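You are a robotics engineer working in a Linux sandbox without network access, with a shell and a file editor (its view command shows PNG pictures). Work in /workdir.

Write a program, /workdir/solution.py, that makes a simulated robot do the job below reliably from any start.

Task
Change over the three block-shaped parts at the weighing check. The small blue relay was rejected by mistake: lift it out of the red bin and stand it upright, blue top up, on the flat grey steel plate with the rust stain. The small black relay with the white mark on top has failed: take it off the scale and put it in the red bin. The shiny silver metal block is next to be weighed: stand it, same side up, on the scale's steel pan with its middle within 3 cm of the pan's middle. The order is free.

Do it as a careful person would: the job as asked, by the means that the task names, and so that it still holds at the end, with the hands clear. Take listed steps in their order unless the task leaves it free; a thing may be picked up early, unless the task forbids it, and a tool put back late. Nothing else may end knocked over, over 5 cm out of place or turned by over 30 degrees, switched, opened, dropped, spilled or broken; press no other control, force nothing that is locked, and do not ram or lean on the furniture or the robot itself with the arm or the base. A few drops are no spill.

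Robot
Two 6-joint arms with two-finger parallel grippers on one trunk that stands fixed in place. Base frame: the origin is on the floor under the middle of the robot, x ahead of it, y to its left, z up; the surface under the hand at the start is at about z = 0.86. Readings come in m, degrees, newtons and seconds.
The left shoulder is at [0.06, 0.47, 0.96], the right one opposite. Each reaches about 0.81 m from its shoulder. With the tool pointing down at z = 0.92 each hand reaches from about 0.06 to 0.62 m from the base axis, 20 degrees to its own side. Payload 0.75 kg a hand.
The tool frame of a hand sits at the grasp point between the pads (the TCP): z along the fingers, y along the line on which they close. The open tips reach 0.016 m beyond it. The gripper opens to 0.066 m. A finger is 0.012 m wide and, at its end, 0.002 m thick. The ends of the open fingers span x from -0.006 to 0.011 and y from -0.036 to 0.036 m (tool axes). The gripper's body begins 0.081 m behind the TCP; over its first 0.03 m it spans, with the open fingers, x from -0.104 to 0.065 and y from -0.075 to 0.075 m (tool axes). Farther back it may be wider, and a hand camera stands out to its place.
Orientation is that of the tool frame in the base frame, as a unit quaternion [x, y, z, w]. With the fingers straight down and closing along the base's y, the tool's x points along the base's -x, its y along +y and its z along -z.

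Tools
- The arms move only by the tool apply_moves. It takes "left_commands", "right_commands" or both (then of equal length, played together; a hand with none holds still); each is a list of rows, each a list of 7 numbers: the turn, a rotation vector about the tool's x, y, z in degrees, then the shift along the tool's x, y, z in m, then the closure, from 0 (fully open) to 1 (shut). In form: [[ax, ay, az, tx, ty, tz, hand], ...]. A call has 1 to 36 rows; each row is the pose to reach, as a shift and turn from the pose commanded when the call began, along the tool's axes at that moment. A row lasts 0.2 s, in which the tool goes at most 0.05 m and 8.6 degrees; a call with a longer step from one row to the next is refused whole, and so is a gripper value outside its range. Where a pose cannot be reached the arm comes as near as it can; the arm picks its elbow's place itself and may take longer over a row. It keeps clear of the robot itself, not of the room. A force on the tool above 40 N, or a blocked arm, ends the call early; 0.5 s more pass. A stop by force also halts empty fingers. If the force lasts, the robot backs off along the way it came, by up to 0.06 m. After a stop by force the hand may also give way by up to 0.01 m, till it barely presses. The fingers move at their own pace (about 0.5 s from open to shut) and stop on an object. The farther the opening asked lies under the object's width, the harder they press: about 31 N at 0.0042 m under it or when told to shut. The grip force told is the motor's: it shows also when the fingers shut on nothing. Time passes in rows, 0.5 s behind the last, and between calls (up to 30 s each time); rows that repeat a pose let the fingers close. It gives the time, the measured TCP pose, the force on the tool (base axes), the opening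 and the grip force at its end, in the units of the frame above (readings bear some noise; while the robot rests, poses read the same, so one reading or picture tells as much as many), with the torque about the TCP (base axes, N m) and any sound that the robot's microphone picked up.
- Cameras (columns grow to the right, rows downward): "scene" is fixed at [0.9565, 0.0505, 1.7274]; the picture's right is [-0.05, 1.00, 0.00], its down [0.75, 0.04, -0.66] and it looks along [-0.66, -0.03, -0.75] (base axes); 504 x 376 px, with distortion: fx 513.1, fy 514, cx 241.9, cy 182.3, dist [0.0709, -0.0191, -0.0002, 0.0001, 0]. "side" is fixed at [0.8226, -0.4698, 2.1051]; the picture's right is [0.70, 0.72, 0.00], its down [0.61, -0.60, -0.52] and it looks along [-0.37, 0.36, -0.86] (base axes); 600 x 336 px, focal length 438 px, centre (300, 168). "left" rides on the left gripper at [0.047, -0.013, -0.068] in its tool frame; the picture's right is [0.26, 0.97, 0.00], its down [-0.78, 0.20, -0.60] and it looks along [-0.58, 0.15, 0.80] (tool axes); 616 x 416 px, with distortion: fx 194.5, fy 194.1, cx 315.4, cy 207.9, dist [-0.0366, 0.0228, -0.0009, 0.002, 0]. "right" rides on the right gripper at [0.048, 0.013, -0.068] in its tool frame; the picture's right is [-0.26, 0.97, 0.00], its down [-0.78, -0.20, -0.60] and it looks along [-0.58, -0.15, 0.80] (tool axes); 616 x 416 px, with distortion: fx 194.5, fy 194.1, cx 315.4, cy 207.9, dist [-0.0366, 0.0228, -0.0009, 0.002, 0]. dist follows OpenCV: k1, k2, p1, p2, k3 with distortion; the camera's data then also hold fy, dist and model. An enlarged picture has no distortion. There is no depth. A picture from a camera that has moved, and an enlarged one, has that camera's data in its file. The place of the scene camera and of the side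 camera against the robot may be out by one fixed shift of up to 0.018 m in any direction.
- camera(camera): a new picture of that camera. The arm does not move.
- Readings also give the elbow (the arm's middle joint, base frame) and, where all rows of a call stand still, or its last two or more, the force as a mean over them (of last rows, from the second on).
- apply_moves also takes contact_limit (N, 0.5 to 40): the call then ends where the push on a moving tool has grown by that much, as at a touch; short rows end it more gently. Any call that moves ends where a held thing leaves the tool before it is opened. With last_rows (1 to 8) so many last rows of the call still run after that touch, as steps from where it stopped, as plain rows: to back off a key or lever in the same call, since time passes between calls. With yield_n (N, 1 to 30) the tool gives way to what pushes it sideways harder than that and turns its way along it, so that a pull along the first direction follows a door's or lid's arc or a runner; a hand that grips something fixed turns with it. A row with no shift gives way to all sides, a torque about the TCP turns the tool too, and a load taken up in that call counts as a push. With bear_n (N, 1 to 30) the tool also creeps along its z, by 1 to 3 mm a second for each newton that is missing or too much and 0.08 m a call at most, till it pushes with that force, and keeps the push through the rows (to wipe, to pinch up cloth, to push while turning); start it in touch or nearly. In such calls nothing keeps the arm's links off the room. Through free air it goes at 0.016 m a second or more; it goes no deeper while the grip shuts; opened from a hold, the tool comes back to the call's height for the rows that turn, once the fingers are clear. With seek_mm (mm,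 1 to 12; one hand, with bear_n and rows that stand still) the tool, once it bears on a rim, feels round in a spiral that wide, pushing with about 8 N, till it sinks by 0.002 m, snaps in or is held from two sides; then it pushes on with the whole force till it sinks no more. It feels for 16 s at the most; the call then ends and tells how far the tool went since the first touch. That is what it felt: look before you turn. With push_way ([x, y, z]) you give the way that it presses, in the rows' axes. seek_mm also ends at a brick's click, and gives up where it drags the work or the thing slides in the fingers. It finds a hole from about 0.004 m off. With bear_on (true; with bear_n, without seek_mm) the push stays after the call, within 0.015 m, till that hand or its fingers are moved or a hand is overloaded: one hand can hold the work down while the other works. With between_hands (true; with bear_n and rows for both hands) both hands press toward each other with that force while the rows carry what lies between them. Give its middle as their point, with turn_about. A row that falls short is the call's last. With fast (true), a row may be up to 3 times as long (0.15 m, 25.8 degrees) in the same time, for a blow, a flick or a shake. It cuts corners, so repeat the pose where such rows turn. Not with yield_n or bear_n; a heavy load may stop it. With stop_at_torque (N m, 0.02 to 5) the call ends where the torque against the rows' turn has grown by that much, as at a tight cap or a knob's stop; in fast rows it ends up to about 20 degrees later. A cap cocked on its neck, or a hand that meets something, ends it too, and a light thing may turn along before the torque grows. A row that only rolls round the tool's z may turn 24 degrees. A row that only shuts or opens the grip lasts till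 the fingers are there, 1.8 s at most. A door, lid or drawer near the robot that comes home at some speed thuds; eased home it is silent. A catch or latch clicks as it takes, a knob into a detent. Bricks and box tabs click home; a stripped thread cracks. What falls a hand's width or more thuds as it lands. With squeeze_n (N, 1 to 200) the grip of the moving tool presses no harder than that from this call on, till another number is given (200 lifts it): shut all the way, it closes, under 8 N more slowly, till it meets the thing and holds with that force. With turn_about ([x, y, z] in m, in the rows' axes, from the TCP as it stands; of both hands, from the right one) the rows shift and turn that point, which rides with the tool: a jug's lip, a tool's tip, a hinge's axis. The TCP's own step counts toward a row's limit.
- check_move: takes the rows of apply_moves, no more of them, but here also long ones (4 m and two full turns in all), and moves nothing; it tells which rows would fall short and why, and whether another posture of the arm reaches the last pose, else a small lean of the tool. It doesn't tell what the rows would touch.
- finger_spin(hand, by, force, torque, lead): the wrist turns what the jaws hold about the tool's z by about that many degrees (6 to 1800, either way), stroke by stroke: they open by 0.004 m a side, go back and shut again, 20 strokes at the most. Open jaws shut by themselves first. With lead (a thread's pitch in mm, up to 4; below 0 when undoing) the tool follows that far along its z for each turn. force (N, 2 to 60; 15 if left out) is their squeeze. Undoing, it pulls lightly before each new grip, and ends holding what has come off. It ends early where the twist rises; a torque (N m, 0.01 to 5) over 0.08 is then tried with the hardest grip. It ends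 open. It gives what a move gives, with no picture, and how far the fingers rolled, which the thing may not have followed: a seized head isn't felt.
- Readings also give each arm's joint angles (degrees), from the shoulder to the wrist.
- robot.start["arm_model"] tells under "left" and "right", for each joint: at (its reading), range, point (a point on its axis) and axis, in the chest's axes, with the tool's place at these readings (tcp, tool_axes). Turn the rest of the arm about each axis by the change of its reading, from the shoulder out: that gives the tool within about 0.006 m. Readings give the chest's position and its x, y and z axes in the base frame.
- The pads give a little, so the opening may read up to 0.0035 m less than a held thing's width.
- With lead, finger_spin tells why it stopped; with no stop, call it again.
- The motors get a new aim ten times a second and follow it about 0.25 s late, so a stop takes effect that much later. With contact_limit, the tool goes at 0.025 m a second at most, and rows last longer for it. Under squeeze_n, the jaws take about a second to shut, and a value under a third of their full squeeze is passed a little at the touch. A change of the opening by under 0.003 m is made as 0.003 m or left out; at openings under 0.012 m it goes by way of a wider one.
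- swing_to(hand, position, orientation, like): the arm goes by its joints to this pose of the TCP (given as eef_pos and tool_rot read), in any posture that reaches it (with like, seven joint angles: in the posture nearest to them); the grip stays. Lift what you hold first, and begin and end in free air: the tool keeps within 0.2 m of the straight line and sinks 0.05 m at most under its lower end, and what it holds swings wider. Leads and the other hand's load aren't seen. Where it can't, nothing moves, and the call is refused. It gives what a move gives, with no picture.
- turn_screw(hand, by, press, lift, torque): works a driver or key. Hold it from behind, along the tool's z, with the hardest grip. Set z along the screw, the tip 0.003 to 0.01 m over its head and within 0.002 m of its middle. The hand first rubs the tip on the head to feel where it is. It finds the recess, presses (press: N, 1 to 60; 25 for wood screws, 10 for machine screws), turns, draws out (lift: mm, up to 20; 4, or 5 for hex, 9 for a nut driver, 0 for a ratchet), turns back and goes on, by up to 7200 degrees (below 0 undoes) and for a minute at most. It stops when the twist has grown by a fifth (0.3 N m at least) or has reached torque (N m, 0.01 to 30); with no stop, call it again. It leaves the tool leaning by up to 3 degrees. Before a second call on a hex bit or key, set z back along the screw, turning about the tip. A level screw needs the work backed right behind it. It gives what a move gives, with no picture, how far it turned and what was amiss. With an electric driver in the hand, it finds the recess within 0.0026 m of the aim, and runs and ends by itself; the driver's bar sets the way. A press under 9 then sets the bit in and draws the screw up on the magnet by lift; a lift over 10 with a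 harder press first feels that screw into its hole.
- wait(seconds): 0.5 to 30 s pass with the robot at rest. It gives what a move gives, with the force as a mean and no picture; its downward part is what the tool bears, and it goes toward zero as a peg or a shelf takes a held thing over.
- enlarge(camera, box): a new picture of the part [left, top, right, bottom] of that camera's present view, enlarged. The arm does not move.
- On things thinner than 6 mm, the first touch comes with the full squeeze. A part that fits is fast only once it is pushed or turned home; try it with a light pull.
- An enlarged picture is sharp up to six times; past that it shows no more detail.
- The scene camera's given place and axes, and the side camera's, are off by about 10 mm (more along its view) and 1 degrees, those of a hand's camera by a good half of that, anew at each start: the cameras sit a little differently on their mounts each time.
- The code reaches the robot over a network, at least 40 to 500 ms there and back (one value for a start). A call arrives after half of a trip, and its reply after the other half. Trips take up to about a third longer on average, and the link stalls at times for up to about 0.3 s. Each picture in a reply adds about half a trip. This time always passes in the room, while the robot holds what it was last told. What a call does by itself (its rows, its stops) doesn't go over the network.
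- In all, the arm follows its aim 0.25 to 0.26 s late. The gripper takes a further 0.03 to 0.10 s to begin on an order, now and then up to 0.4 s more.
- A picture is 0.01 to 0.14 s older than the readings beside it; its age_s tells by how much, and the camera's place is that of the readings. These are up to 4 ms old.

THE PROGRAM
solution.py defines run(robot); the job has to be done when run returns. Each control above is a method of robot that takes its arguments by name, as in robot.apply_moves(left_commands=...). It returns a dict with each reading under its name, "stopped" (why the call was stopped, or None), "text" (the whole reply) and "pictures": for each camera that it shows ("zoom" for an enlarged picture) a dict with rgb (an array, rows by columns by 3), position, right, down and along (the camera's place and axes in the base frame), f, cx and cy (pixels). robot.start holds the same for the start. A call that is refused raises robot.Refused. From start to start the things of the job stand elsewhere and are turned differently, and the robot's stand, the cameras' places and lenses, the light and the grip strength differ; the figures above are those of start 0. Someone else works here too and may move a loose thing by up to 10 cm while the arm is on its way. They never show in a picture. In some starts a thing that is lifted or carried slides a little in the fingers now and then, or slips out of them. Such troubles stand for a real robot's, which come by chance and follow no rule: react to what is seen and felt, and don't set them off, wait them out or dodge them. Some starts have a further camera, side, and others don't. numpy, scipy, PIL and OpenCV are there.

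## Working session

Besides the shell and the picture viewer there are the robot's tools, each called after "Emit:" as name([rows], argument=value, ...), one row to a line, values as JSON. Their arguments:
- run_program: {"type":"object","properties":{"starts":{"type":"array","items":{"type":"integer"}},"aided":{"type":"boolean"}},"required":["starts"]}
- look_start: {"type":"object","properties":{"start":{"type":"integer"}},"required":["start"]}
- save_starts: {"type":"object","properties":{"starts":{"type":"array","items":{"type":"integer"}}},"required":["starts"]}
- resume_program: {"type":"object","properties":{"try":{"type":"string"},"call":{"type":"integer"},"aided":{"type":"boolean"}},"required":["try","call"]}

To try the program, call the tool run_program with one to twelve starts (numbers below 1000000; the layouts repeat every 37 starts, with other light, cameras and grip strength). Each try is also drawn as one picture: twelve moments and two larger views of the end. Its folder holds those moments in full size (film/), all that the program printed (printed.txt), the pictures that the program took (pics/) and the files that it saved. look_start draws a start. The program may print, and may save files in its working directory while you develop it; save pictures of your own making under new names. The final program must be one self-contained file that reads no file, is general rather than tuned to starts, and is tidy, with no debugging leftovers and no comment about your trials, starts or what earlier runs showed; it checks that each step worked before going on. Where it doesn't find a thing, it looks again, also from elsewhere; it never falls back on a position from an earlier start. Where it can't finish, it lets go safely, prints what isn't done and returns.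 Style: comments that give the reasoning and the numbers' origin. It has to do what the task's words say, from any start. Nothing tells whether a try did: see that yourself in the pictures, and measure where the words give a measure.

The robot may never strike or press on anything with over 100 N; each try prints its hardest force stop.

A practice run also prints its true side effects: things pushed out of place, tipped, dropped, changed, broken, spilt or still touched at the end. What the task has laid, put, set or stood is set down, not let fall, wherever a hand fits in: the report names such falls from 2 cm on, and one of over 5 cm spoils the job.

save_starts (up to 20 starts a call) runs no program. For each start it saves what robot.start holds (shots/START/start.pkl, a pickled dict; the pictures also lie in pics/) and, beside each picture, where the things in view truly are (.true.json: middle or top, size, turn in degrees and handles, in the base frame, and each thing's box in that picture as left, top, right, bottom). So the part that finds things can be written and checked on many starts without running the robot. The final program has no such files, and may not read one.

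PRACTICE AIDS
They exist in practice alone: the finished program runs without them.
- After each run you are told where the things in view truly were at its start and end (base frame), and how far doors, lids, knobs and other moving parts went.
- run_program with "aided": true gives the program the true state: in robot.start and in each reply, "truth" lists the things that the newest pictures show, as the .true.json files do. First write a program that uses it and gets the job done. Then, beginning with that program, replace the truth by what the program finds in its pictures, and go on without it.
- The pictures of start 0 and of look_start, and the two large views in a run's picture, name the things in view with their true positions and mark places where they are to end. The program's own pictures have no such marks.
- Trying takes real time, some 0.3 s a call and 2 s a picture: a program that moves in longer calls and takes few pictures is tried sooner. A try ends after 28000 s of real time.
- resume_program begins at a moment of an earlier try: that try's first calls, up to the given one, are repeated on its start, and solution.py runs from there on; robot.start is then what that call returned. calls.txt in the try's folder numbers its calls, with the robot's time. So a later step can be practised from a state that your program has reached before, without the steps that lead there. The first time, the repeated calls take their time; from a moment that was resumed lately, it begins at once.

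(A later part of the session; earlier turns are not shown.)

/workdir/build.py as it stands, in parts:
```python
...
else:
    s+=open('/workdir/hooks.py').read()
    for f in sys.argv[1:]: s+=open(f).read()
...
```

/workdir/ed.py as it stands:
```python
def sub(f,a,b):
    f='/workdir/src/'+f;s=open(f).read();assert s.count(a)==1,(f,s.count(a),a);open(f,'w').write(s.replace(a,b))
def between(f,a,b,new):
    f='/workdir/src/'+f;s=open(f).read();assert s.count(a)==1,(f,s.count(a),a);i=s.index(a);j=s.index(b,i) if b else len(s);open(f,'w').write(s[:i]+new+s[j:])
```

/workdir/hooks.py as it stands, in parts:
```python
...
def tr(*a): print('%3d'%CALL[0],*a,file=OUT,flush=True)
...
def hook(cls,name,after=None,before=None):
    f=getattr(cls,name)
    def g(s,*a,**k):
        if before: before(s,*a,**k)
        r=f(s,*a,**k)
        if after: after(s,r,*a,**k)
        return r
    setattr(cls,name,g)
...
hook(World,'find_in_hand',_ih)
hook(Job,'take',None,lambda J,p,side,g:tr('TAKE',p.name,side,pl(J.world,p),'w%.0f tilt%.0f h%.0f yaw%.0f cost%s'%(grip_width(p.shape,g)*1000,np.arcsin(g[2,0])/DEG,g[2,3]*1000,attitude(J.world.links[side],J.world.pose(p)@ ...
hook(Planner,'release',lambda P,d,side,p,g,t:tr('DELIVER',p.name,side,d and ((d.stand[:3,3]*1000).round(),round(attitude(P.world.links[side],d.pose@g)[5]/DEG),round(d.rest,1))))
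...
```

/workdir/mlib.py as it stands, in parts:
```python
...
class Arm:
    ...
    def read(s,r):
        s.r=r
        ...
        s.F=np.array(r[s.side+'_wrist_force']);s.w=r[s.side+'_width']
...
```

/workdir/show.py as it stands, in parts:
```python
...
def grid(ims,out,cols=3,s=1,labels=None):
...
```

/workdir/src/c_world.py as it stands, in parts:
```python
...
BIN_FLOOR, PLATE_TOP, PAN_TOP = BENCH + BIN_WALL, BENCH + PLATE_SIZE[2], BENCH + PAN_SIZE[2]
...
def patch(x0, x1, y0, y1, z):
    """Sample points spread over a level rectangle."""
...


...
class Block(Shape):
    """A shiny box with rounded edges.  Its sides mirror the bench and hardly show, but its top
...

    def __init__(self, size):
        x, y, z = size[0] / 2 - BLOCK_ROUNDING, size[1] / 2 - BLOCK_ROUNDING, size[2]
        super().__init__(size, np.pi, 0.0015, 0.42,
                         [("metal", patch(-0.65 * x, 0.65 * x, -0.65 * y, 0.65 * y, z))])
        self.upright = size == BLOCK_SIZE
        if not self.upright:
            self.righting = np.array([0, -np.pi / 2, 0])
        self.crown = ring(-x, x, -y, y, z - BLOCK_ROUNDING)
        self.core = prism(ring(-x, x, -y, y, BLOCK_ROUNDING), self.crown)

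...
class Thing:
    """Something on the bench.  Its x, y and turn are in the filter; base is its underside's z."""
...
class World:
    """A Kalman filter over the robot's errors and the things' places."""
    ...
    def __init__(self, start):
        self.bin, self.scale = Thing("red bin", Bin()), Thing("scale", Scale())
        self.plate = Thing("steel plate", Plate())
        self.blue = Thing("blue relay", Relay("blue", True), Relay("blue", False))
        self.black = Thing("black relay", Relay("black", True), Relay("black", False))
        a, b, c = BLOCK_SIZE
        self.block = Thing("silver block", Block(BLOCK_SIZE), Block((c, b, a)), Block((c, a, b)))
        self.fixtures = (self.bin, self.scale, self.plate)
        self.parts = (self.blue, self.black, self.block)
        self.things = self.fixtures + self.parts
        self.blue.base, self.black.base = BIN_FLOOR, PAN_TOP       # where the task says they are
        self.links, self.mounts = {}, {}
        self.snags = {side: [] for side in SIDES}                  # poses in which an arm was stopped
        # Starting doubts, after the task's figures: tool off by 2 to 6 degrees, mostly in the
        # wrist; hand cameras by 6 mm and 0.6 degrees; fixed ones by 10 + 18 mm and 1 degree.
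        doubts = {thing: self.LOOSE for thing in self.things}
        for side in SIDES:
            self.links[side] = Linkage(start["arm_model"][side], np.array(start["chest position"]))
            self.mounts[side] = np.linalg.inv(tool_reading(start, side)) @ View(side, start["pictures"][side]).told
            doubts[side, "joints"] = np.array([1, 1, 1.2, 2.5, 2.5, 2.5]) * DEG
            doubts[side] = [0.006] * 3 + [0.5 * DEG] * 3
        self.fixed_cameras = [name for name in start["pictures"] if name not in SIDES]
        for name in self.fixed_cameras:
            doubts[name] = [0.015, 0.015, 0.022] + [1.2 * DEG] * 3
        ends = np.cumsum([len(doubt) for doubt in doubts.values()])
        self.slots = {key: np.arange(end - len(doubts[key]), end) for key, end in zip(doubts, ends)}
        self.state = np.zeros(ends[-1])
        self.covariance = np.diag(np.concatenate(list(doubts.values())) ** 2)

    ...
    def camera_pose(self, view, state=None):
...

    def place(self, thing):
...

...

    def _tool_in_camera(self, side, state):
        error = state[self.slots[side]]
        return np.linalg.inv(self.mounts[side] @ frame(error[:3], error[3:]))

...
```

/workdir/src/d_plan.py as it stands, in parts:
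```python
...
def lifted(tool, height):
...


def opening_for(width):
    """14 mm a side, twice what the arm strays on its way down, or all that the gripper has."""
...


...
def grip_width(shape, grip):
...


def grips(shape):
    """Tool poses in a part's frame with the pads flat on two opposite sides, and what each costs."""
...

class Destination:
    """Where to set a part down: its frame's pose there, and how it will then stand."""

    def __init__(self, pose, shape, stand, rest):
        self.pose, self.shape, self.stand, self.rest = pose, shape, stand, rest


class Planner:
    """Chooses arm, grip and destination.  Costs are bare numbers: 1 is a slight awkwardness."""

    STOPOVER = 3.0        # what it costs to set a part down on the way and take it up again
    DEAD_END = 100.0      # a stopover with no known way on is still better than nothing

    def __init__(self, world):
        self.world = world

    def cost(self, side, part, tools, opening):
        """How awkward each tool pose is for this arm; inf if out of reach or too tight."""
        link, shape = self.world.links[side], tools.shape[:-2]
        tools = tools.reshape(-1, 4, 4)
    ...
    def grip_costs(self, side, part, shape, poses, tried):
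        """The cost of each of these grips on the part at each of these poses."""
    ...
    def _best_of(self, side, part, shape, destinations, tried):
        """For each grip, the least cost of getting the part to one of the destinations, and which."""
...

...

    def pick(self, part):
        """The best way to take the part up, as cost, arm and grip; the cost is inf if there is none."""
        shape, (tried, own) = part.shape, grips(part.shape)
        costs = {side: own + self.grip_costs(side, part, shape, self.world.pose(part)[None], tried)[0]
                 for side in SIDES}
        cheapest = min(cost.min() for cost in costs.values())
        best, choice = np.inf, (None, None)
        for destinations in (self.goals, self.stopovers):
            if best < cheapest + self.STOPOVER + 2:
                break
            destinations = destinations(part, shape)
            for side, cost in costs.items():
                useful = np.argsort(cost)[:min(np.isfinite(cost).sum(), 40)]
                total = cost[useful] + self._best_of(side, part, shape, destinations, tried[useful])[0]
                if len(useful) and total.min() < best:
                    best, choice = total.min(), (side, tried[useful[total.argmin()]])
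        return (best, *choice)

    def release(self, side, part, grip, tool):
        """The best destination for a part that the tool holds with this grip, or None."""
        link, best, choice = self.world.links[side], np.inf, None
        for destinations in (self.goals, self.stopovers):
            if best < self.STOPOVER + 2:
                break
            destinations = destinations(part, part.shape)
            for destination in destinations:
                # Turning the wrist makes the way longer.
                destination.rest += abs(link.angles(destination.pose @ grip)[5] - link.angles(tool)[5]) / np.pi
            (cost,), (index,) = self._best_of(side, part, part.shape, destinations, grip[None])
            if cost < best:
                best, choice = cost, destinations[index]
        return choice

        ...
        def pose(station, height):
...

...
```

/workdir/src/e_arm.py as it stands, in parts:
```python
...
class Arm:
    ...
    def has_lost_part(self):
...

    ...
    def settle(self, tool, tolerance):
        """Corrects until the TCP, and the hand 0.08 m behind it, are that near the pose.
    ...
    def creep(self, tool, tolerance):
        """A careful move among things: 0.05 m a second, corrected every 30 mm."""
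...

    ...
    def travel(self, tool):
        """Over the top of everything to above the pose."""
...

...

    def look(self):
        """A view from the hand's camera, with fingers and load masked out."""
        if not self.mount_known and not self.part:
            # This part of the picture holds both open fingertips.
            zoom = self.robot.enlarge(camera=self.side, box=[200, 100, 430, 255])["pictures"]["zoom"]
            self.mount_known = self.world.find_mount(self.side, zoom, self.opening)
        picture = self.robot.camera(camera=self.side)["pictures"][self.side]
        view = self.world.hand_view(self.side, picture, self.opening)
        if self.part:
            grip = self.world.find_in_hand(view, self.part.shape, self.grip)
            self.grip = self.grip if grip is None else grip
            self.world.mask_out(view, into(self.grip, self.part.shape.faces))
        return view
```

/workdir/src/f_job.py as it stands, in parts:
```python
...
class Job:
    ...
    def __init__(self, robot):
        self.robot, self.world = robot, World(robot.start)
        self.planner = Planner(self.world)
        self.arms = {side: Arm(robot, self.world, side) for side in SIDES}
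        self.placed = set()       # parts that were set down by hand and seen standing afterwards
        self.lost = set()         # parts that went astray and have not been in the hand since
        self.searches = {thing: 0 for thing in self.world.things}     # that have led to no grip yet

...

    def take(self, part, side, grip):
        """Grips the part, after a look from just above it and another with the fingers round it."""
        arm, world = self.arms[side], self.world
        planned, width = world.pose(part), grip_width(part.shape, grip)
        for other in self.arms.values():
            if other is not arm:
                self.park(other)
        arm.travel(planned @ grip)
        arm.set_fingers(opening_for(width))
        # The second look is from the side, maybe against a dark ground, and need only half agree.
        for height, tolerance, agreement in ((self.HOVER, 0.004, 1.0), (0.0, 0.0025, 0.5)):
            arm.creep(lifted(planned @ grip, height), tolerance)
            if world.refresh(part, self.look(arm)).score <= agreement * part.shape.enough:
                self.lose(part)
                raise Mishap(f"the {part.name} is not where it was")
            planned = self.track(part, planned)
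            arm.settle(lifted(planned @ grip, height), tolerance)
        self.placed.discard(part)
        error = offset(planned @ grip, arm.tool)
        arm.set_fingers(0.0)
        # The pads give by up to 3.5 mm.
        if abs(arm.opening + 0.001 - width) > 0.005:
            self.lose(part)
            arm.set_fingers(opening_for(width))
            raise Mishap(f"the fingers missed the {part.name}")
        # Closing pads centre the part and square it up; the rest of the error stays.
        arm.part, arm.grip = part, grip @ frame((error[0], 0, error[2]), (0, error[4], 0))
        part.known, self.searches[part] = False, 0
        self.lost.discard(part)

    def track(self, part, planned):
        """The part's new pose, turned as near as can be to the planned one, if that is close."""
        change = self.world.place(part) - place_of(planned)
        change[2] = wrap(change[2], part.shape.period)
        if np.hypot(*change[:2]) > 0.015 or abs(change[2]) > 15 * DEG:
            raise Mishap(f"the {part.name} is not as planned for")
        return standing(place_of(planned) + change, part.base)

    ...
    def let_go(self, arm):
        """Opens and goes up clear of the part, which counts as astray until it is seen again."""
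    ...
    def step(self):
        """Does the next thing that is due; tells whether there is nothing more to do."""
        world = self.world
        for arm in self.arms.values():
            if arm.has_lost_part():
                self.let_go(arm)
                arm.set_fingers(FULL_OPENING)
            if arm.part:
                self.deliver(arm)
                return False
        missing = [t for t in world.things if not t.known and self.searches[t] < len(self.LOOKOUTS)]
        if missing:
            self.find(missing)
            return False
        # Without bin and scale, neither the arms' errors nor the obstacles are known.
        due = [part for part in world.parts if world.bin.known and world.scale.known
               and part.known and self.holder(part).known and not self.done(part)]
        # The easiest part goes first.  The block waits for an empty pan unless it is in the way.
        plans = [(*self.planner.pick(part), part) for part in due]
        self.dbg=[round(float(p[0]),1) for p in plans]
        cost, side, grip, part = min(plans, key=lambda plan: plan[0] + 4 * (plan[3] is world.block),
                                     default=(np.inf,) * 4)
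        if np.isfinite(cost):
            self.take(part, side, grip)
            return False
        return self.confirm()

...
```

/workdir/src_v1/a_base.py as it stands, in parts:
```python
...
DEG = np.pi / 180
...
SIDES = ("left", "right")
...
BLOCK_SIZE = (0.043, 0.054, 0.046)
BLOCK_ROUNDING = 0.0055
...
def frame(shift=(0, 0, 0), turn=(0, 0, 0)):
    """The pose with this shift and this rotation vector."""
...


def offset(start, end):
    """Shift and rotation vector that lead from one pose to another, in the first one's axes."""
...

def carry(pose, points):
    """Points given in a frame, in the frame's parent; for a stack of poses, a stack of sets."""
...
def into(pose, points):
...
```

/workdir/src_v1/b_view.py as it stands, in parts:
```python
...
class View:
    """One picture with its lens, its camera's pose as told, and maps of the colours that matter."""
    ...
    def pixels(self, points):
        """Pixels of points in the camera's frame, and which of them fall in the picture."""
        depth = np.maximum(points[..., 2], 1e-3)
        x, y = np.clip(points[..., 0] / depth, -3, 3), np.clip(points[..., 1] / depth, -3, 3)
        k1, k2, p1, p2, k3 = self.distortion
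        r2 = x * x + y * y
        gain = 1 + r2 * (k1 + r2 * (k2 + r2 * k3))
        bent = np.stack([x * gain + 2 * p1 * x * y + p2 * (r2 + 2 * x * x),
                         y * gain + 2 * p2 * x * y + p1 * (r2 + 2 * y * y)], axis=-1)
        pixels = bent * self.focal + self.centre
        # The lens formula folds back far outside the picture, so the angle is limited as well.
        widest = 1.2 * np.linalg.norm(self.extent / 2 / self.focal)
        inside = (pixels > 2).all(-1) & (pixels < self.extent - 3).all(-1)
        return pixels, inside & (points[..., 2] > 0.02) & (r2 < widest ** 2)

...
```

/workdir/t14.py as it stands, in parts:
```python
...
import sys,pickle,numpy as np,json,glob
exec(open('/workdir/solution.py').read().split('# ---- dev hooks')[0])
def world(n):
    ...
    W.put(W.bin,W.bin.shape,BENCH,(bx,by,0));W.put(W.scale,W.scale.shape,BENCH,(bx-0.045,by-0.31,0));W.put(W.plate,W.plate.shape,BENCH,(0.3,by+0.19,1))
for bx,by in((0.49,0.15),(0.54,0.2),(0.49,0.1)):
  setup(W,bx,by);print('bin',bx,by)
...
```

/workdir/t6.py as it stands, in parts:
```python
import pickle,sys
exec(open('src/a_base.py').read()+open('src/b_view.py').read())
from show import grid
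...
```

```bash
cd /workdir && cat > /tmp/e2.py <<'EOF'
import sys; sys.path.insert(0,'/workdir')
from ed import *
sub('d_plan.py','''class Destination:''','''def skewed(shape, grip):
    """Poses leaned sideways or rolled from a grip, and their costs; closing pads square the part up."""
    poses, costs = [], []
    for lean, roll in itertools.product(np.array([-20, -10, 0, 10, 20]) * DEG, np.array([-20, 0, 20]) * DEG):
        # Leaning lowers one fingertip, which the whole hand must make up for.
        dip = opening_for(grip_width(shape, grip)) / 2 * abs(np.sin(lean))
        poses.append(lifted(grip @ frame(turn=(lean, 0, roll)), dip))
        costs.append(np.hypot(lean, roll) / (4 * DEG))
    return np.array(poses), np.array(costs)


class Destination:''')
between('d_plan.py','''    def pick(self, part):''','''    def release(self''','''    def _approaches(self, side, part):
        """For each grip on the part, the cost of getting there and the pose to take, in its frame."""
        shape, (tried, own), pose = part.shape, grips(part.shape), self.world.pose(part)[None]
        costs = own + self.grip_costs(side, part, shape, pose, tried)[0]
        if costs.min() < self.CRAMPED:
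            return costs, tried
        poses, extra = (np.array(each) for each in zip(*(skewed(shape, grip) for grip in tried)))
        costs = self.grip_costs(side, part, shape, pose, poses.reshape(-1, 4, 4)).reshape(extra.shape) + extra
        return own + costs.min(axis=1), poses[np.arange(len(tried)), costs.argmin(axis=1)]

    def pick(self, part):
        """The best way to take the part up, as cost, arm, grip and approach; inf if there is none."""
        shape, tried = part.shape, grips(part.shape)[0]
        options = {side: self._approaches(side, part) for side in SIDES}
        cheapest = min(costs.min() for costs, _ in options.values())
        best, choice = np.inf, (None, None, None)
        for destinations in (self.goals, self.stopovers):
            if best < cheapest + self.STOPOVER + 2:
                break
            destinations = destinations(part, shape)
            for side, (costs, approaches) in options.items():
                useful = np.argsort(costs)[:min(np.isfinite(costs).sum(), 40)]
                total = costs[useful] + self._best_of(side, part, shape, destinations, tried[useful])[0]
                if len(useful) and total.min() < best:
                    index = useful[total.argmin()]
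                    best, choice = total.min(), (side, tried[index], approaches[index])
        return (best, *choice)

''')
sub('d_plan.py','''    DEAD_END = 100.0 ''','''    CRAMPED = 10.0        # from this cost on, a square grip has only some 6 mm of room
    DEAD_END = 100.0 ''')
sub('f_job.py','''    def take(self, part, side, grip):''','''    def take(self, part, side, grip, approach):''')
sub('f_job.py','''        arm.travel(planned @ grip)
''','''        arm.travel(planned @ approach)
''')
sub('f_job.py','''            arm.creep(lifted(planned @ grip, height), tolerance)''','''            arm.creep(lifted(planned @ approach, height), tolerance)''')
sub('f_job.py','''            arm.settle(lifted(planned @ grip, height), tolerance)''','''            arm.settle(lifted(planned @ approach, height), tolerance)''')
sub('f_job.py','''        plans = [(*self.planner.pick(part), part) for part in due]
        self.dbg=[round(float(p[0]),1) for p in plans]
        cost, side, grip, part = min(plans, key=lambda plan: plan[0] + 4 * (plan[3] is world.block),
                                     default=(np.inf,) * 4)
        if np.isfinite(cost):
            self.take(part, side, grip)
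            return False
''','''        plans = {part: self.planner.pick(part) for part in due}
        self.dbg=[round(float(p[0]),1) for p in plans.values()]
        part = min(due, key=lambda part: plans[part][0] + 4 * (part is world.block), default=None)
        if due and np.isfinite(plans[part][0]):
            self.take(part, *plans[part][1:])
            return False
''')
s=open('/workdir/hooks.py').read()
s=s.replace("lambda J,p,side,g:tr('TAKE'","lambda J,p,side,g,ap:tr('TAKE'").replace("/DEG,J.dbg)))","/DEG,J.dbg),*([offset(g,ap)[3:]/DEG] if np.abs(g-ap).max()>1e-6 else [])))")
open('/workdir/hooks.py','w').write(s)
EOF
python3 /tmp/e2.py; python3 build.py; sed -i 's/row.append(min(.*/row.append(min(P._approaches(s,W.blue)[0].min() for s in SIDES))/; s/for bx,by in((0.49,0.15),(0.54,0.2),(0.49,0.1))/for bx,by in((0.49,0.15),)/' t14.py; export OMP_NUM_THREADS=1; (time python3 t14.py) & timeout 500 python3 t15.py 1 blue; wait
```

```text
1684 lines
1 blue [0.49 0.1 ] inf@[-89. -16. -90.]
3 blue [0.49 0.05] 15@[-48.  50. -90.] inf@[-83. -28. -90.] inf@[-87.  46. -90.]
5 blue [0.49 0.2 ] inf@[-80.  30. -90.]
bin 0.49 0.15
 turn 0
  y  52   inf  18.2   4.4   5.0  17.4
  y  26   inf   7.8   1.1   1.6   7.3
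  y   0  13.3   9.9   2.6   2.9   9.2
  y -26   inf   7.2   0.7   0.9   6.7
  y -52   inf  17.1   3.8   3.9  16.9
 turn 45
  y  39   inf  19.8  14.5  14.9  16.0
  y  20   inf  15.4  13.4  14.2  17.3
  y   0   inf  18.9  15.5  15.8  19.0
  y -20   inf  15.9  13.0  13.0  15.9
  y -39   inf  15.8  14.3  15.4   inf
 turn 90
  y  42  13.3  11.4   2.0   2.1  10.0
  y  21  13.1   9.2   2.5   2.7   8.7
  y   0  12.4  10.0   2.2   2.8   9.5
  y -21  12.5   8.8   2.1   2.5   8.2
  y -42  13.1  10.2   1.5   0.9   9.4
11 blue [0.49 0.15] inf@[-80. -32. -90.] 13@[-61.  47. -90.]
13 blue [0.49 0.15] inf@[-87.  26. -90.]
15 blue [0.54 0.2 ] inf@[-85. -43. -90.]
17 blue [0.49 0.2 ] inf@[-75.  39. -90.] inf@[-73. -41. -90.]
19 blue [0.49 0.1 ] 15@[-78. -51. -90.] inf@[-79. -34. -90.]
10 of 60
real	0m13.140s
user	0m12.312s
sys	0m0.754s
```

```bash
cd /workdir && for r in 011 012 013 014; do echo $r; ls runs/${r}_start43/pics | head -20 | tr '\n' ' '; echo; done; cat runs/014_start43/solution.py | head -60; cat show.py
```

```text
011
148_zoom.json 148_zoom.png 149_zoom.json 149_zoom.png 
012
185_zoom.json 185_zoom.png 186_zoom.json 186_zoom.png 
013
155_right.json 155_right.png 
014
156_right.json 156_right.png 
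CALLS=[('apply_moves', {'right_commands': [[7.544031418766986e-17, -1.791451511898878e-15, 3.467992651144068e-16, -5.551115123125783e-17, -5.551115123125783e-17, 0.0, 1.0], [7.544031418766986e-17, -1.791451511898878e-15, 3.467992651144068e-16, -5.551115123125783e-17, -5.551115123125783e-17, 0.0, 1.0]], 'squeeze_n': 10.0}), ('apply_moves', {'right_commands': [[0.05061527317028306, 0.0004010307359802878, 0.07460778212365113, -0.004996897222476371, -0.000914133169010789, -0.013366531870130594, 1.0], [0.1001469510186169, 0.0013204248008148285, 0.15389071446293606, -0.009991804572293983, -0.0018251947919807332, -0.026732693257089934, 1.0], [0.1482249761190945, 0.002653759656961026, 0.23804255207923003, -0.014986965891181647, -0.0027310964164635743, -0.04009956426161787, 1.0]]}), ('apply_moves', {'right_commands': [[-0.28514158988786437, -2.5729279788348953, 0.4791239192927634, -0.016787460481357874, -0.0016832919829632975, -0.03575361938609489, 1.0], [-0.24304511729795406, -2.5701679886777433, 0.5751208725228358, -0.021786191275839195, -0.0025894472957521675, -0.04912012421283163, 1.0], [-0.20352389002529586, -2.566804560009923, 0.6773424890573969, -0.02678512517938475, -0.003487000281590019, -0.062487685257614056, 1.0]]}), ('apply_moves', {'right_commands': [[0.06892436305615122, -1.0704302646026145, 0.040709543427095256, 0.0011595734258420531, -0.0012515811294415424, -0.0038195168894109566, 1.0]]}), ('apply_moves', {'right_commands': [[1.0352227607854028, 1.1345457132067762, 2.734978087182402, 0.008600367468709513, -0.013787243340538685, -0.0032604958310159526, 1.0], [1.8796317572369245, 1.6570375781797955, 5.4702643564474736, 0.015193895980175176, -0.026616979286512493, -0.005630319557651142, 1.0], [2.7524633725440557, 2.1372326772131958, 8.207546469789207, 0.021786061734238138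, -0.039445922326625665, -0.008000976766661894, 1.0], [3.6524416230657732, 2.574292140980867, 10.945882715074566, 0.02837715609590785, -0.05227347530688928, -0.01037249129205553, 1.0], [4.578298125710342, 2.967392957684586, 13.684437725634368, 0.03496738724684745, -0.06509911030706308, -0.012744852575096943, 1.0], [5.528767336847468, 3.3157247308237907, 16.42245144858759, 0.04155689630581805, -0.07792235425425634, -0.015118018905367014, 1.0]]}), ('apply_moves', {'right_commands': [[1.2489239863676045, 0.48187720189274635, 2.916169904731436, 0.00528168985577071, -0.014751065415652104, 9.085413240506046e-05, 1.0], [2.2053311613940068, 0.727163612698662, 5.665961274768399, 0.008041723574090498, -0.02907221898714693, -0.0006912244967228753, 1.0], [3.175404353351602, 0.9238786234622669, 8.415892972656893, 0.010802212782374587, -0.04338986090428862, -0.0014741631504570085, 1.0], [4.157741488858635, 1.0715997972063147, 11.165371625604003, 0.013563199880451182, -0.05770366187070766, -0.002257843819680083, 1.0], [5.150938562792218, 1.1699139650954413, 13.91382525051753, 0.01632468429078493, -0.07201331310825718, -0.0030421241104594543, 1.0], [6.153588057172044, 1.2184163414340632, 16.660699065450057, 0.01908662584160392, -0.0863185275154019, -0.003826838218463524, 1.0]]})]

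CALLS+=[CALLS[-1],('apply_moves',{'right_commands':[[0,0,0,0,0,0,1.0]]*15})]
def run(robot):
    for n,k in CALLS:
        r=getattr(robot,n)(**k);s='left' if 'left_commands' in k else 'right'
        t=r['truth'];t=t['things'] if isinstance(t,dict) else t
        print(r['time_s'],r[s+'_eef_pos'],r[s+'_width'],r[s+'_grasp_force'],[(x['centre'],x['yaw'],x['tilt']) for x in t if 'billet' in x['name']],r['stopped'],[l for l in r['text'].split('\n') if 'hud' in l or 'ound' in l])
        if r['stopped']: break
    r=robot.wait(seconds=1);t=r['truth'];t=t['things'] if isinstance(t,dict) else t
    print([(x['centre'],x['yaw'],x['tilt']) for x in t if 'billet' in x['name']])
import cv2,numpy as np,pickle
def grid(ims,out,cols=3,s=1,labels=None):
    ims=[cv2.resize(np.ascontiguousarray(i[:,:,::-1]),None,fx=s,fy=s,interpolation=cv2.INTER_AREA if s<1 else cv2.INTER_CUBIC) for i in ims]
    if labels:
        for i,l in zip(ims,labels): cv2.putText(i,str(l),(5,16),0,0.5,(0,255,255),1,cv2.LINE_AA)
    H=max(i.shape[0] for i in ims);W=max(i.shape[1] for i in ims)
    ims=[cv2.copyMakeBorder(i,0,H-i.shape[0],0,W-i.shape[1],0) for i in ims]
    while len(ims)%cols: ims.append(ims[0]*0)
    cv2.imwrite(out,np.vstack([np.hstack(ims[k:k+cols]) for k in range(0,len(ims),cols)]))
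```

```bash
cd /workdir && python3 -c "
from show import *
fs=['011_start43/pics/148_zoom','011_start43/pics/149_zoom','012_start43/pics/185_zoom','012_start43/pics/186_zoom']
ims=[cv2.imread('runs/'+f+'.png')[:,:,::-1] for f in fs];print([i.shape for i in ims])
ims=[cv2.resize(i,None,fx=420/i.shape[0],fy=420/i.shape[0],interpolation=cv2.INTER_AREA) for i in ims]
grid(ims,'v/a.png',4 if ims[0].shape[1]<450 else 2,1,fs)"; cat runs/011_start43/solution.py | tail -12; cat runs/011_start43/pics/148_zoom.json
```

```text
[(417, 616, 3), (417, 616, 3), (417, 616, 3), (417, 616, 3)]
import cv2, numpy as np
def run(robot):
    for i,box in enumerate(([225,35,365,175],[250,110,390,250])):
        p=robot.enlarge(camera='right',box=box)['pictures']['zoom']
        print(p['rgb'].shape,p['f'])
        cv2.imwrite(f'z{i}.png',p['rgb'][:,:,::-1])
{"position": [0.2067, 0.0348, 0.9996], "right": [-0.7948, 0.6061, 0.0303], "down": [0.3552, 0.4241, 0.8331], "along": [0.4921, 0.6729, -0.5523], "f": 569.2, "cx": 369.7, "cy": 513.6, "age_s": 0.032}
```

View /workdir/v/a.png

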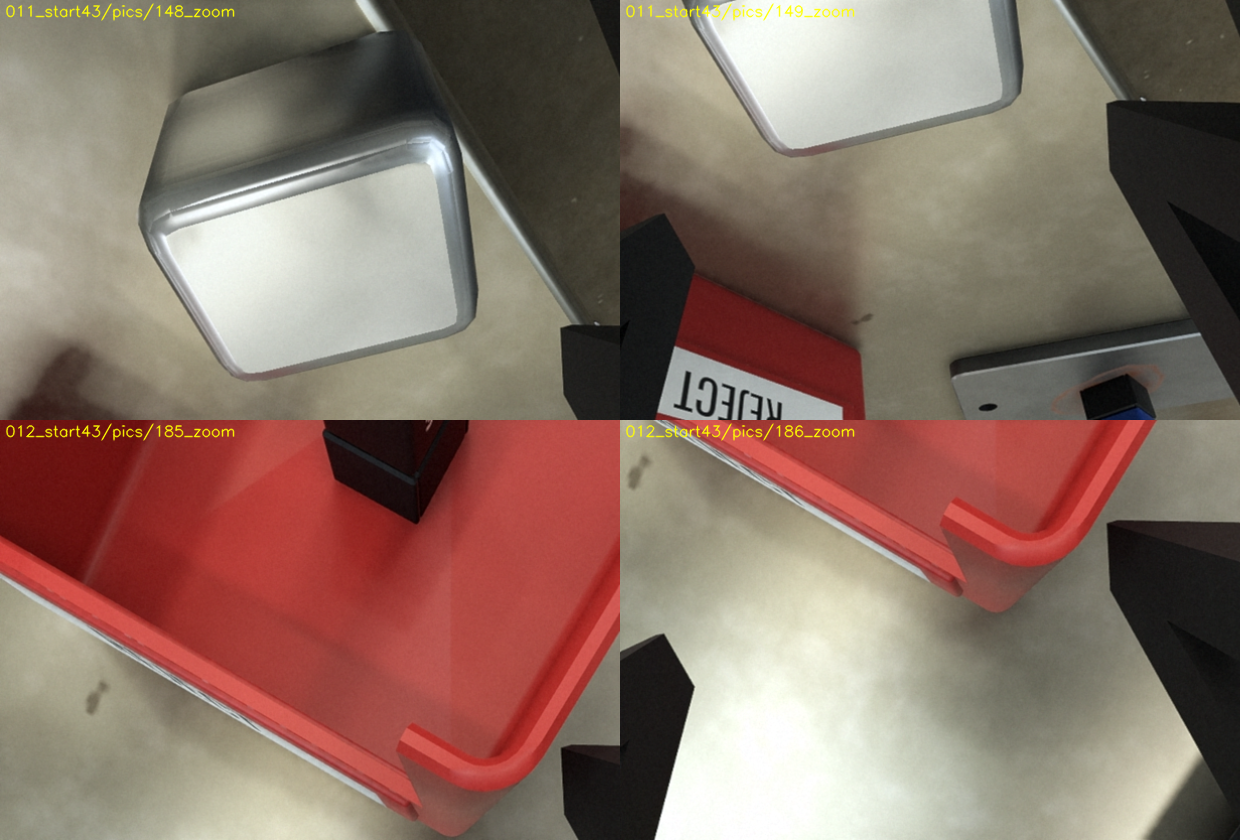

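```bash
cd /workdir && cat > /tmp/e3.py <<'EOF'
import sys; sys.path.insert(0,'/workdir')
from ed import *
sub('c_world.py','''    def __init__(self, size):
        x, y, z = size[0] / 2 - BLOCK_ROUNDING, size[1] / 2 - BLOCK_ROUNDING, size[2]
        super().__init__(size, np.pi, 0.0015, 0.42,
                         [("metal", patch(-0.65 * x, 0.65 * x, -0.65 * y, 0.65 * y, z))])
        self.upright = size == BLOCK_SIZE
        if not self.upright:
            self.righting = np.array([0, -np.pi / 2, 0])
''','''    def __init__(self, size, period, righting):
        x, y, z = size[0] / 2 - BLOCK_ROUNDING, size[1] / 2 - BLOCK_ROUNDING, size[2]
        super().__init__(size, period, 0.0015, 0.42,
                         [("metal", patch(-0.65 * x, 0.65 * x, -0.65 * y, 0.65 * y, z))])
        self.righting, self.upright = np.array(righting), not any(righting)
''')
sub('c_world.py','''        a, b, c = BLOCK_SIZE
        self.block = Thing("silver block", Block(BLOCK_SIZE), Block((c, b, a)), Block((c, a, b)))
''','''        # The block's width and height are too alike to tell apart.  So it is sought as upright or
        # on end, and only a close look at its upper face shows that it has rolled over.
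        across, length = (BLOCK_SIZE[0] + BLOCK_SIZE[2]) / 2, BLOCK_SIZE[1]
        self.block = Thing("silver block", Block(BLOCK_SIZE, np.pi, (0, 0, 0)),
                           Block((across, across, length), np.pi / 2, (np.pi / 2, 0, 0)))
        self.rolled = Block((across, length, across), 2 * np.pi, (0, np.pi / 2, 0))
''')
sub('c_world.py','''    def _tool_in_camera(self, side, state):''','''    def shows_top(self, view):
        """Whether, in this close-up, the block's upper face is its top."""
        return True

    def _tool_in_camera(self, side, state):''')
sub('e_arm.py','''    def look(self):''','''    def close_up(self, view, points):
        """An enlarged picture of the part of the present view that holds these points."""
        pixels = view.pixels(into(self.world.camera_pose(view), points))[0]
        box = np.r_[np.maximum(pixels.min(axis=0) - 8, 0), np.minimum(pixels.max(axis=0) + 8, view.extent)]
        return View(self.side, self.robot.enlarge(camera=self.side, box=box.astype(int).tolist())["pictures"]["zoom"])

    def look(self):''')
sub('b_view.py','''        widest = 1.2 * np.linalg.norm(self.extent / 2 / self.focal)
''','''        widest = 1.2 * np.linalg.norm(np.maximum(self.centre, self.extent - self.centre) / self.focal)
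''')
sub('f_job.py','''        self.lost.discard(part)
        self.placed.add(part)
''','''        self.lost.discard(part)
        self.placed.add(part)
        # A block that has fallen is rolled on, a quarter turn at a time, until its top is up.
        if part is world.block and part in self.fallen and part.shape.upright:
            if world.shows_top(arm.close_up(view, carry(world.pose(part), part.shape.top))):
                self.fallen.discard(part)
            else:
                part.shape = world.rolled
''')
sub('f_job.py','''        self.searches = {''','''        self.fallen = set()       # parts that have slipped out of the hand
        self.searches = {''')
sub('f_job.py','''            if arm.has_lost_part():
                self.let_go(arm)''','''            if arm.has_lost_part():
                self.fallen.add(arm.part)
                self.let_go(arm)''')
EOF
python3 /tmp/e3.py; cat > inj2.py <<'EOF'

# ---- dev: roll the block right round, and force skewed grips on the blue relay
ROLLS=[4];TOPS=[]
def _top(W,view):
    cam=W.camera_pose(view);TOPS.append((CALL[0],view.camera,np.linalg.inv(cam)@W.pose(W.block),4-ROLLS[0]))
    pickle.dump(TOPS,open('tops.pkl','wb'));ROLLS[0]-=1;tr('TOP?',ROLLS);return ROLLS[0]<0
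World.shows_top=_top
hook(Job,'__init__',lambda J,r,*a:J.fallen.add(J.world.block))
_ap=Planner._approaches
def _ap2(P,side,part):
    if part is not P.world.blue or part.base!=BIN_FLOOR: return _ap(P,side,part)
    shape,(tried,own),pose=part.shape,grips(part.shape),P.world.pose(part)[None]
    poses,extra=(np.array(e) for e in zip(*(skewed(shape,g) for g in tried)))
    extra=np.where(extra>=[4.9,7][int(P.world.place(P.world.plate)[0]*100)%2],0,50.)
    costs=P.grip_costs(side,part,shape,pose,poses.reshape(-1,4,4)).reshape(extra.shape)+extra
    return own+costs.min(axis=1),poses[np.arange(len(tried)),costs.argmin(axis=1)]
Planner._approaches=_ap2
EOF
python3 build.py inj2.py
```

```text
1721 lines
```

Emit:
run_program(starts=[40,46,47,48], aided=true)

```text
start 40: the program ran to its end; ended at 1392 s after 1030 calls; force stops 0; side effects: billet block tipped; billet block was dropped, not set down; billet alloy block was let fall 6 cm into its place; picture: runs/017_start40/film.png
truly, at the start (base frame, m): skirted relay middle [0.45, 0.05, 0.887], turned -90.0 degrees; bare steel backing plate middle [0.302, 0.173, 0.865], turned 86.0 degrees; skirted relay middle [0.373, -0.246, 0.933], turned -49.0 degrees; red reject bin middle [0.49, 0.05, 0.922], turned -90.0 degrees; billet alloy block middle [0.33, -0.029, 0.883], turned -164.0 degrees; parts scale pan top [0.445, -0.26, 0.91], turned -180.0 degrees; scale power key middle [0.265, -0.32, 0.894], slid to -0.0 (shut 0.0, open 0.002); parts scale middle [0.41, -0.26, 0.885], turned -180.0 degrees; scale tare key middle [0.265, -0.37, 0.894], slid to -0.0 (shut 0.0, open 0.002)
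truly, at the end (base frame, m): skirted relay middle [0.303, 0.17, 0.893], turned 180.0 degrees; bare steel backing plate middle [0.302, 0.173, 0.865], turned 86.0 degrees; skirted relay middle [0.46, 0.036, 0.887], turned 180.0 degrees; red reject bin middle [0.49, 0.05, 0.922], turned -90.0 degrees; billet alloy block middle [0.316, 0.003, 0.881], turned -148.0 degrees; parts scale pan top [0.445, -0.26, 0.91], turned -180.0 degrees; wire brush middle [0.3, 0.55, 0.88], turned -90.0 degrees; parts scale middle [0.41, -0.26, 0.885], turned -180.0 degrees; degreaser spray bottle trigger middle [0.535, 0.657, 1.085], turned to -0.0 degrees (shut 0.0, open 20.0); scale power key middle [0.265, -0.32, 0.894], slid to -0.0 (shut 0.0, open 0.002); degreaser spray bottle middle [0.535, 0.62, 0.995], turned -90.0 degrees; sponge middle [0.535, 0.46, 0.876]; scale tare key middle [0.265, -0.37, 0.894], slid to -0.0 (shut 0.0, open 0.002)
truly, parts that move: scale power key slides from 0 (shut) to 2 (open) mm: -0 at the start, -0 to -0 on the way, -0 at the end; scale tare key slides from 0 (shut) to 2 (open) mm: -0 at the start, -0 to -0 on the way, -0 at the end; degreaser spray bottle trigger turns from 0 (shut) to 20 (open) degrees: -0 at the start, -0 to -0 on the way, -0 at the end
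the silver block has slipped out; trying again
the silver block has slipped out; trying again
the silver block has slipped out; trying again
the left arm was stopped: stopped in row 1 (left hand): the held thing left the tool; the commanded pose is now the measured one; trying again
Not done: the silver block is not in its place.

start 46: the program ran to its end; ended at 1116 s after 875 calls; force stops 0; side effects: none; picture: runs/017_start46/film.png
truly, at the start (base frame, m): skirted relay middle [0.45, 0.15, 0.887], turned -90.0 degrees; bare steel backing plate middle [0.299, 0.314, 0.865], turned 5.0 degrees; skirted relay middle [0.402, -0.069, 0.933], turned -73.0 degrees; red reject bin middle [0.49, 0.15, 0.922], turned -90.0 degrees; billet alloy block middle [0.32, 0.124, 0.883], turned -169.0 degrees; parts scale pan top [0.445, -0.16, 0.91], turned -180.0 degrees; scale tare key middle [0.265, -0.27, 0.894], slid to -0.0 (shut 0.0, open 0.002); scale power key middle [0.265, -0.22, 0.894], slid to -0.0 (shut 0.0, open 0.002); parts scale middle [0.41, -0.16, 0.885], turned -180.0 degrees
truly, at the end (base frame, m): skirted relay middle [0.294, 0.312, 0.893], turned -119.0 degrees; bare steel backing plate middle [0.299, 0.314, 0.865], turned 5.0 degrees; skirted relay middle [0.459, 0.141, 0.887], turned -1.0 degrees; red reject bin middle [0.49, 0.15, 0.922], turned -90.0 degrees; billet alloy block middle [0.438, -0.16, 0.933], turned 106.0 degrees; parts scale pan top [0.445, -0.16, 0.91], turned 180.0 degrees; parts scale middle [0.41, -0.16, 0.885], turned 180.0 degrees; scale power key middle [0.265, -0.22, 0.894], slid to -0.0 (shut 0.0, open 0.002); scale tare key middle [0.265, -0.27, 0.894], slid to -0.0 (shut 0.0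, open 0.002); intake tube middle [0.716, -0.281, 0.911], turned -90.0 degrees; wire brush middle [0.3, 0.65, 0.88], turned -90.0 degrees; sponge middle [0.535, 0.56, 0.876]; hose clamp middle [0.787, -0.067, 0.866], turned -90.0 degrees; hose clamp middle [0.793, -0.062, 0.879], turned -90.0 degrees; cone air filter middle [0.829, -0.286, 0.931], turned -90.0 degrees; degreaser spray bottle middle [0.535, 0.72, 0.995], turned -90.0 degrees
truly, parts that move: scale tare key slides from 0 (shut) to 2 (open) mm: -0 at the start, -0 to -0 on the way, -0 at the end; scale power key slides from 0 (shut) to 2 (open) mm: -0 at the start, -0 to -0 on the way, -0 at the end; degreaser spray bottle trigger turns from 0 (shut) to 20 (open) degrees: -0 at the start, -0 to -0 on the way, -0 at the end
the silver block is not as planned for; trying again
the silver block is not as planned for; trying again
the silver block is not as planned for; trying again
the silver block is not as planned for; trying again
the silver block is not as planned for; trying again
the silver block is not as planned for; trying again
the silver block is not standing where it was set down; trying again
the silver block is not where it was; trying again
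the silver block is not standing where it was set down; trying again
the silver block is not where it was; trying again
the silver block is not standing where it was set down; trying again
the silver block is not standing where it was set down; trying again
the silver block is not standing where it was set down; trying again
the silver block is not standing where it was set down; trying again
Not done: the silver block is not in its place.

start 47: the program ran to its end; ended at 571 s after 400 calls; force stops 1, the hardest at 40 N; side effects: none; picture: runs/017_start47/film.png
truly, at the start (base frame, m): skirted relay middle [0.45, 0.15, 0.887], turned -90.0 degrees; bare steel backing plate middle [0.325, 0.29, 0.865], turned 2.0 degrees; skirted relay middle [0.409, -0.169, 0.933], turned -37.0 degrees; red reject bin middle [0.49, 0.15, 0.922], turned -90.0 degrees; billet alloy block middle [0.264, 0.113, 0.883], turned -75.0 degrees; parts scale pan top [0.445, -0.16, 0.91], turned -180.0 degrees; scale tare key middle [0.265, -0.27, 0.894], slid to -0.0 (shut 0.0, open 0.002); scale power key middle [0.265, -0.22, 0.894], slid to -0.0 (shut 0.0, open 0.002); parts scale middle [0.41, -0.16, 0.885], turned -180.0 degrees
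truly, at the end (base frame, m): skirted relay middle [0.317, 0.291, 0.893], turned -107.0 degrees; bare steel backing plate middle [0.325, 0.29, 0.865], turned 2.0 degrees; skirted relay middle [0.464, 0.124, 0.887], turned 180.0 degrees; red reject bin middle [0.49, 0.15, 0.922], turned -90.0 degrees; billet alloy block middle [0.449, -0.157, 0.933], turned -104.0 degrees; parts scale pan top [0.445, -0.16, 0.91], turned -180.0 degrees; scale power key middle [0.265, -0.22, 0.894], slid to -0.0 (shut 0.0, open 0.002); parts scale middle [0.41, -0.16, 0.885], turned -180.0 degrees; scale tare key middle [0.265, -0.27, 0.894], slid to -0.0 (shut 0.0, open 0.002); intake tube middle [0.716, -0.281, 0.911], turned -90.0 degrees
truly, parts that move: scale tare key slides from 0 (shut) to 2 (open) mm: -0 at the start, -0 to -0 on the way, -0 at the end; scale power key slides from 0 (shut) to 2 (open) mm: -0 at the start, -0 to -0 on the way, -0 at the end
the silver block is not standing where it was set down; trying again
the fingers missed the silver block; trying again
the left arm was stopped: stopped in row 1 (left hand): the force on the tool passed its limit at 40 N (the readings are from after the stop); the commanded pose is now the measured one; trying again
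the fingers missed the silver block; trying again
the silver block is not standing where it was set down; trying again

start 48: the program ran to its end; ended at 1054 s after 857 calls; force stops 0; side effects: none; picture: runs/017_start48/film.png
truly, at the start (base frame, m): skirted relay middle [0.45, 0.15, 0.887], turned -90.0 degrees; bare steel backing plate middle [0.334, 0.344, 0.865], turned 137.0 degrees; skirted relay middle [0.376, -0.222, 0.933], turned -129.0 degrees; red reject bin middle [0.49, 0.15, 0.922], turned -90.0 degrees; billet alloy block middle [0.322, 0.162, 0.883], turned -136.0 degrees; parts scale pan top [0.445, -0.16, 0.91], turned -180.0 degrees; scale tare key middle [0.265, -0.27, 0.894], slid to -0.0 (shut 0.0, open 0.002); scale power key middle [0.265, -0.22, 0.894], slid to -0.0 (shut 0.0, open 0.002); parts scale middle [0.41, -0.16, 0.885], turned -180.0 degrees
truly, at the end (base frame, m): skirted relay middle [0.338, 0.348, 0.893], turned -104.0 degrees; bare steel backing plate middle [0.334, 0.344, 0.865], turned 137.0 degrees; skirted relay middle [0.461, 0.13, 0.887], turned 89.0 degrees; red reject bin middle [0.49, 0.15, 0.922], turned -90.0 degrees; billet alloy block middle [0.366, -0.079, 0.933], turned -147.0 degrees; parts scale pan top [0.445, -0.16, 0.91], turned 180.0 degrees; parts scale middle [0.41, -0.16, 0.885], turned 180.0 degrees; scale power key middle [0.265, -0.22, 0.894], slid to -0.0 (shut 0.0, open 0.002); scale tare key middle [0.265, -0.27, 0.894], slid to -0.0 (shut 0.0, open 0.002); wire brush middle [0.3, 0.65, 0.88], turned -90.0 degrees; sponge middle [0.535, 0.56, 0.876]; intake tube middle [0.716, -0.281, 0.911], turned -90.0 degrees; degreaser spray bottle middle [0.535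, 0.72, 0.995], turned -90.0 degrees
truly, parts that move: scale tare key slides from 0 (shut) to 2 (open) mm: -0 at the start, -0 to -0 on the way, -0 at the end; scale power key slides from 0 (shut) to 2 (open) mm: -0 at the start, -0 to -0 on the way, -0 at the end; degreaser spray bottle trigger turns from 0 (shut) to 20 (open) degrees: -0 at the start, -0 to -0 on the way, -0 at the end
the black relay is not as planned for; trying again
the black relay is not as planned for; trying again
Not done: the silver block is not in its place.
```

```bash
cd /workdir && cat > cs.py <<'EOF'
import sys,glob,re
run=glob.glob(f'runs/{sys.argv[1]}*')[0];a,b=(int(x) for x in (sys.argv[2:4] or (0,9999)))
out=[]
for l in open(run+'/trace.txt'):
    l=l.rstrip();c=int(l.split()[0])
    if not a<=c<=b: continue
    l=l.replace('np.float64','').replace('array','').replace('silver ','').replace(' relay','');l=re.sub(r' +',' ',l)
    if ' TAKE ' in l: out.append(l.replace('TAKE ','').replace('left','L').replace('right','R'))
    elif out and 'fingers 0' in l: out[-1]+=' g'+l.split()[4]
    elif out and 'DELIVER' in l: out[-1]+=' > '+re.sub(r'[\[\]\(\)\. ]+(?!\d\))',' ',l.split(None,4)[4]).replace(' ,',',')
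    elif out and any(k in l for k in('MISHAP','TOP?','DROP','SOUND','locate','CONFIRM')): out[-1]+=' |'+l[:70]
print('\n'.join(out))
EOF
python3 cs.py 017_start40
```

```text
 8 blue L (447,50,3) z864 w27 tilt5 h33 yaw93 cost[56.0, 106.2, 107.7] g27.0 >  301, 169, 870, 0, 0.5 
 38 black R (383,-257,-46) z910 w27 tilt-5 h27 yaw44 cost[15.0, 107.7] g26.7 >  270, 30, 860, 90, 15.0 
 69 black L (261,39,-1) z860 w27 tilt10 h27 yaw-91 cost[6.9, 4.8] g26.7 >  463, 41, 864, 90, 1.1 
104 block R (334,-29,14) z860 w54 tilt-20 h28 yaw14 cost[4.7] g54.2 >  448, -260, 910, -15, 0.0  |138 TOP? [3]
138 block R (452,-258,-15) z910 LYING w44 tilt-10 h27 yaw75 cost[103.2] g40.9 >  318, 0, 860, 30, 103.5 
170 block R (320,3,-61) z860 LYING w44 tilt-10 h27 yaw29 cost[103.3] g40.9 >  318, 0, 860, 30, 103.0 
200 block R (320,1,-60) z860 LYING w44 tilt-10 h27 yaw30 cost[103.4] g40.9 >  317, 0, 860, 30, 103.0 
230 block R (321,4,-59) z860 LYING w44 tilt-20 h27 yaw31 cost[103.7] g40.9 >  317, 0, 860, 30, 103.0 
261 block R (319,1,-59) z860 LYING w44 tilt-10 h27 yaw31 cost[103.4] g40.9 >  317, 0, 860, 30, 103.0 
291 block R (319,4,-59) z860 LYING w44 tilt-20 h27 yaw31 cost[103.7] g40.9 >  317, 0, 860, 30, 103.0 
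328 block R (299,-8,-59) z860 LYING w44 tilt-10 h27 yaw31 cost[103.2] g40.9 >  316, 0, 860, 30, 103.0 
384 block R (322,7,-59) z860 LYING w44 tilt-20 h27 yaw31 cost[103.7] g40.9 >  316, 0, 860, 30, 103.0 
415 block R (320,6,-58) z860 LYING w44 tilt-20 h27 yaw32 cost[103.7] g40.9 >  317, 0, 860, 30, 103.0 
447 block R (318,2,-60) z860 LYING w44 tilt-10 h27 yaw30 cost[103.4] g40.9 >  316, 0, 860, 30, 103.0 
477 block R (318,1,-59) z860 LYING w44 tilt-10 h27 yaw31 cost[103.6] g40.9 >  316, 0, 860, 30, 103.0 
509 block R (320,3,-60) z860 LYING w44 tilt-20 h27 yaw30 cost[103.7] g40.9 >  316, 0, 860, 30, 103.0  |524 MISHAP the block has slipped out |534 locate block True (306,50,-68) z860 [(0.11, (31, 5)), (0.11, (31, 
534 block R (306,50,-68) z860 w43 tilt-20 h28 yaw22 cost[1.1] g45.6 >  446, -262, 910, -15, 0.0  |552 MISHAP the block has slipped out |563 locate block True (306,52,-68) z860 [(0.13, (31, 5)), (0.13, (31, 
563 block R (306,52,-68) z860 w43 tilt-20 h28 yaw22 cost[1.3] g45.6 >  447, -262, 910, -15, 0.0  |592 TOP? [2]
592 block R (448,-260,-103) z910 LYING w44 tilt-10 h27 yaw-13 cost[103.2] g45.6 >  316, 0, 860, 30, 103.1 
623 block R (320,5,-59) z860 LYING w44 tilt-20 h27 yaw31 cost[103.7] g45.6 >  317, 0, 860, 30, 103.0 
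653 block R (319,1,-61) z860 LYING w44 tilt-10 h27 yaw29 cost[103.4] g45.6 >  317, 0, 860, 30, 103.0 
683 block R (318,4,-58) z860 LYING w44 tilt-20 h27 yaw32 cost[103.7] g45.6 >  317, 0, 860, 30, 103.0 
708 block R (320,9,-59) z860 LYING w44 tilt-20 h27 yaw31 cost[103.7] g45.6 >  317, 0, 860, 30, 103.0 
741 block R (320,4,-61) z860 LYING w44 tilt-20 h27 yaw29 cost[103.7] g45.6 >  317, 0, 860, 30, 103.0 
773 block R (318,2,-59) z860 LYING w44 tilt-20 h27 yaw31 cost[103.7] g45.6 >  317, 0, 860, 30, 103.0 
800 block R (318,2,-59) z860 LYING w44 tilt-10 h27 yaw31 cost[103.6] g45.6 >  317, 0, 860, 30, 103.0 
830 block R (320,3,-59) z860 LYING w44 tilt-20 h27 yaw31 cost[103.7] g45.6 >  317, 0, 860, 30, 103.0 
856 block R (319,7,-60) z860 LYING w44 tilt-20 h27 yaw30 cost[103.7] g45.6 >  317, 0, 860, 30, 103.0 
883 block R (319,2,-60) z860 LYING w44 tilt-10 h27 yaw30 cost[103.5] g45.6 >  317, -30, 860, 30, 103.0 
912 block L (320,-20,-57) z860 LYING w54 tilt-50 h28 yaw-57 cost[12.4] g54.2 >  563, 180, 860, 90, 103.1  |934 MISHAP the block has slipped out |935 MISHAP the left arm was stopped: stopped in row 1 (left hand): the |944 locate block True (331,-71,-58) z860 [(0.26, (33, -7)), (0.25, (33
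944 block R (331,-71,-58) z860 w43 tilt-5 h33 yaw32 cost[6.0] g45.6 >  447, -261, 910, 0, 0.0  |972 TOP? [1]
972 block R (453,-255,-89) z910 LYING w44 tilt-10 h27 yaw1 cost[103.2] g45.6 >  317, 0, 860, 30, 103.0 
1003 block R (315,2,-58) z860 LYING w44 tilt-10 h27 yaw32 cost[103.4] g45.6
```

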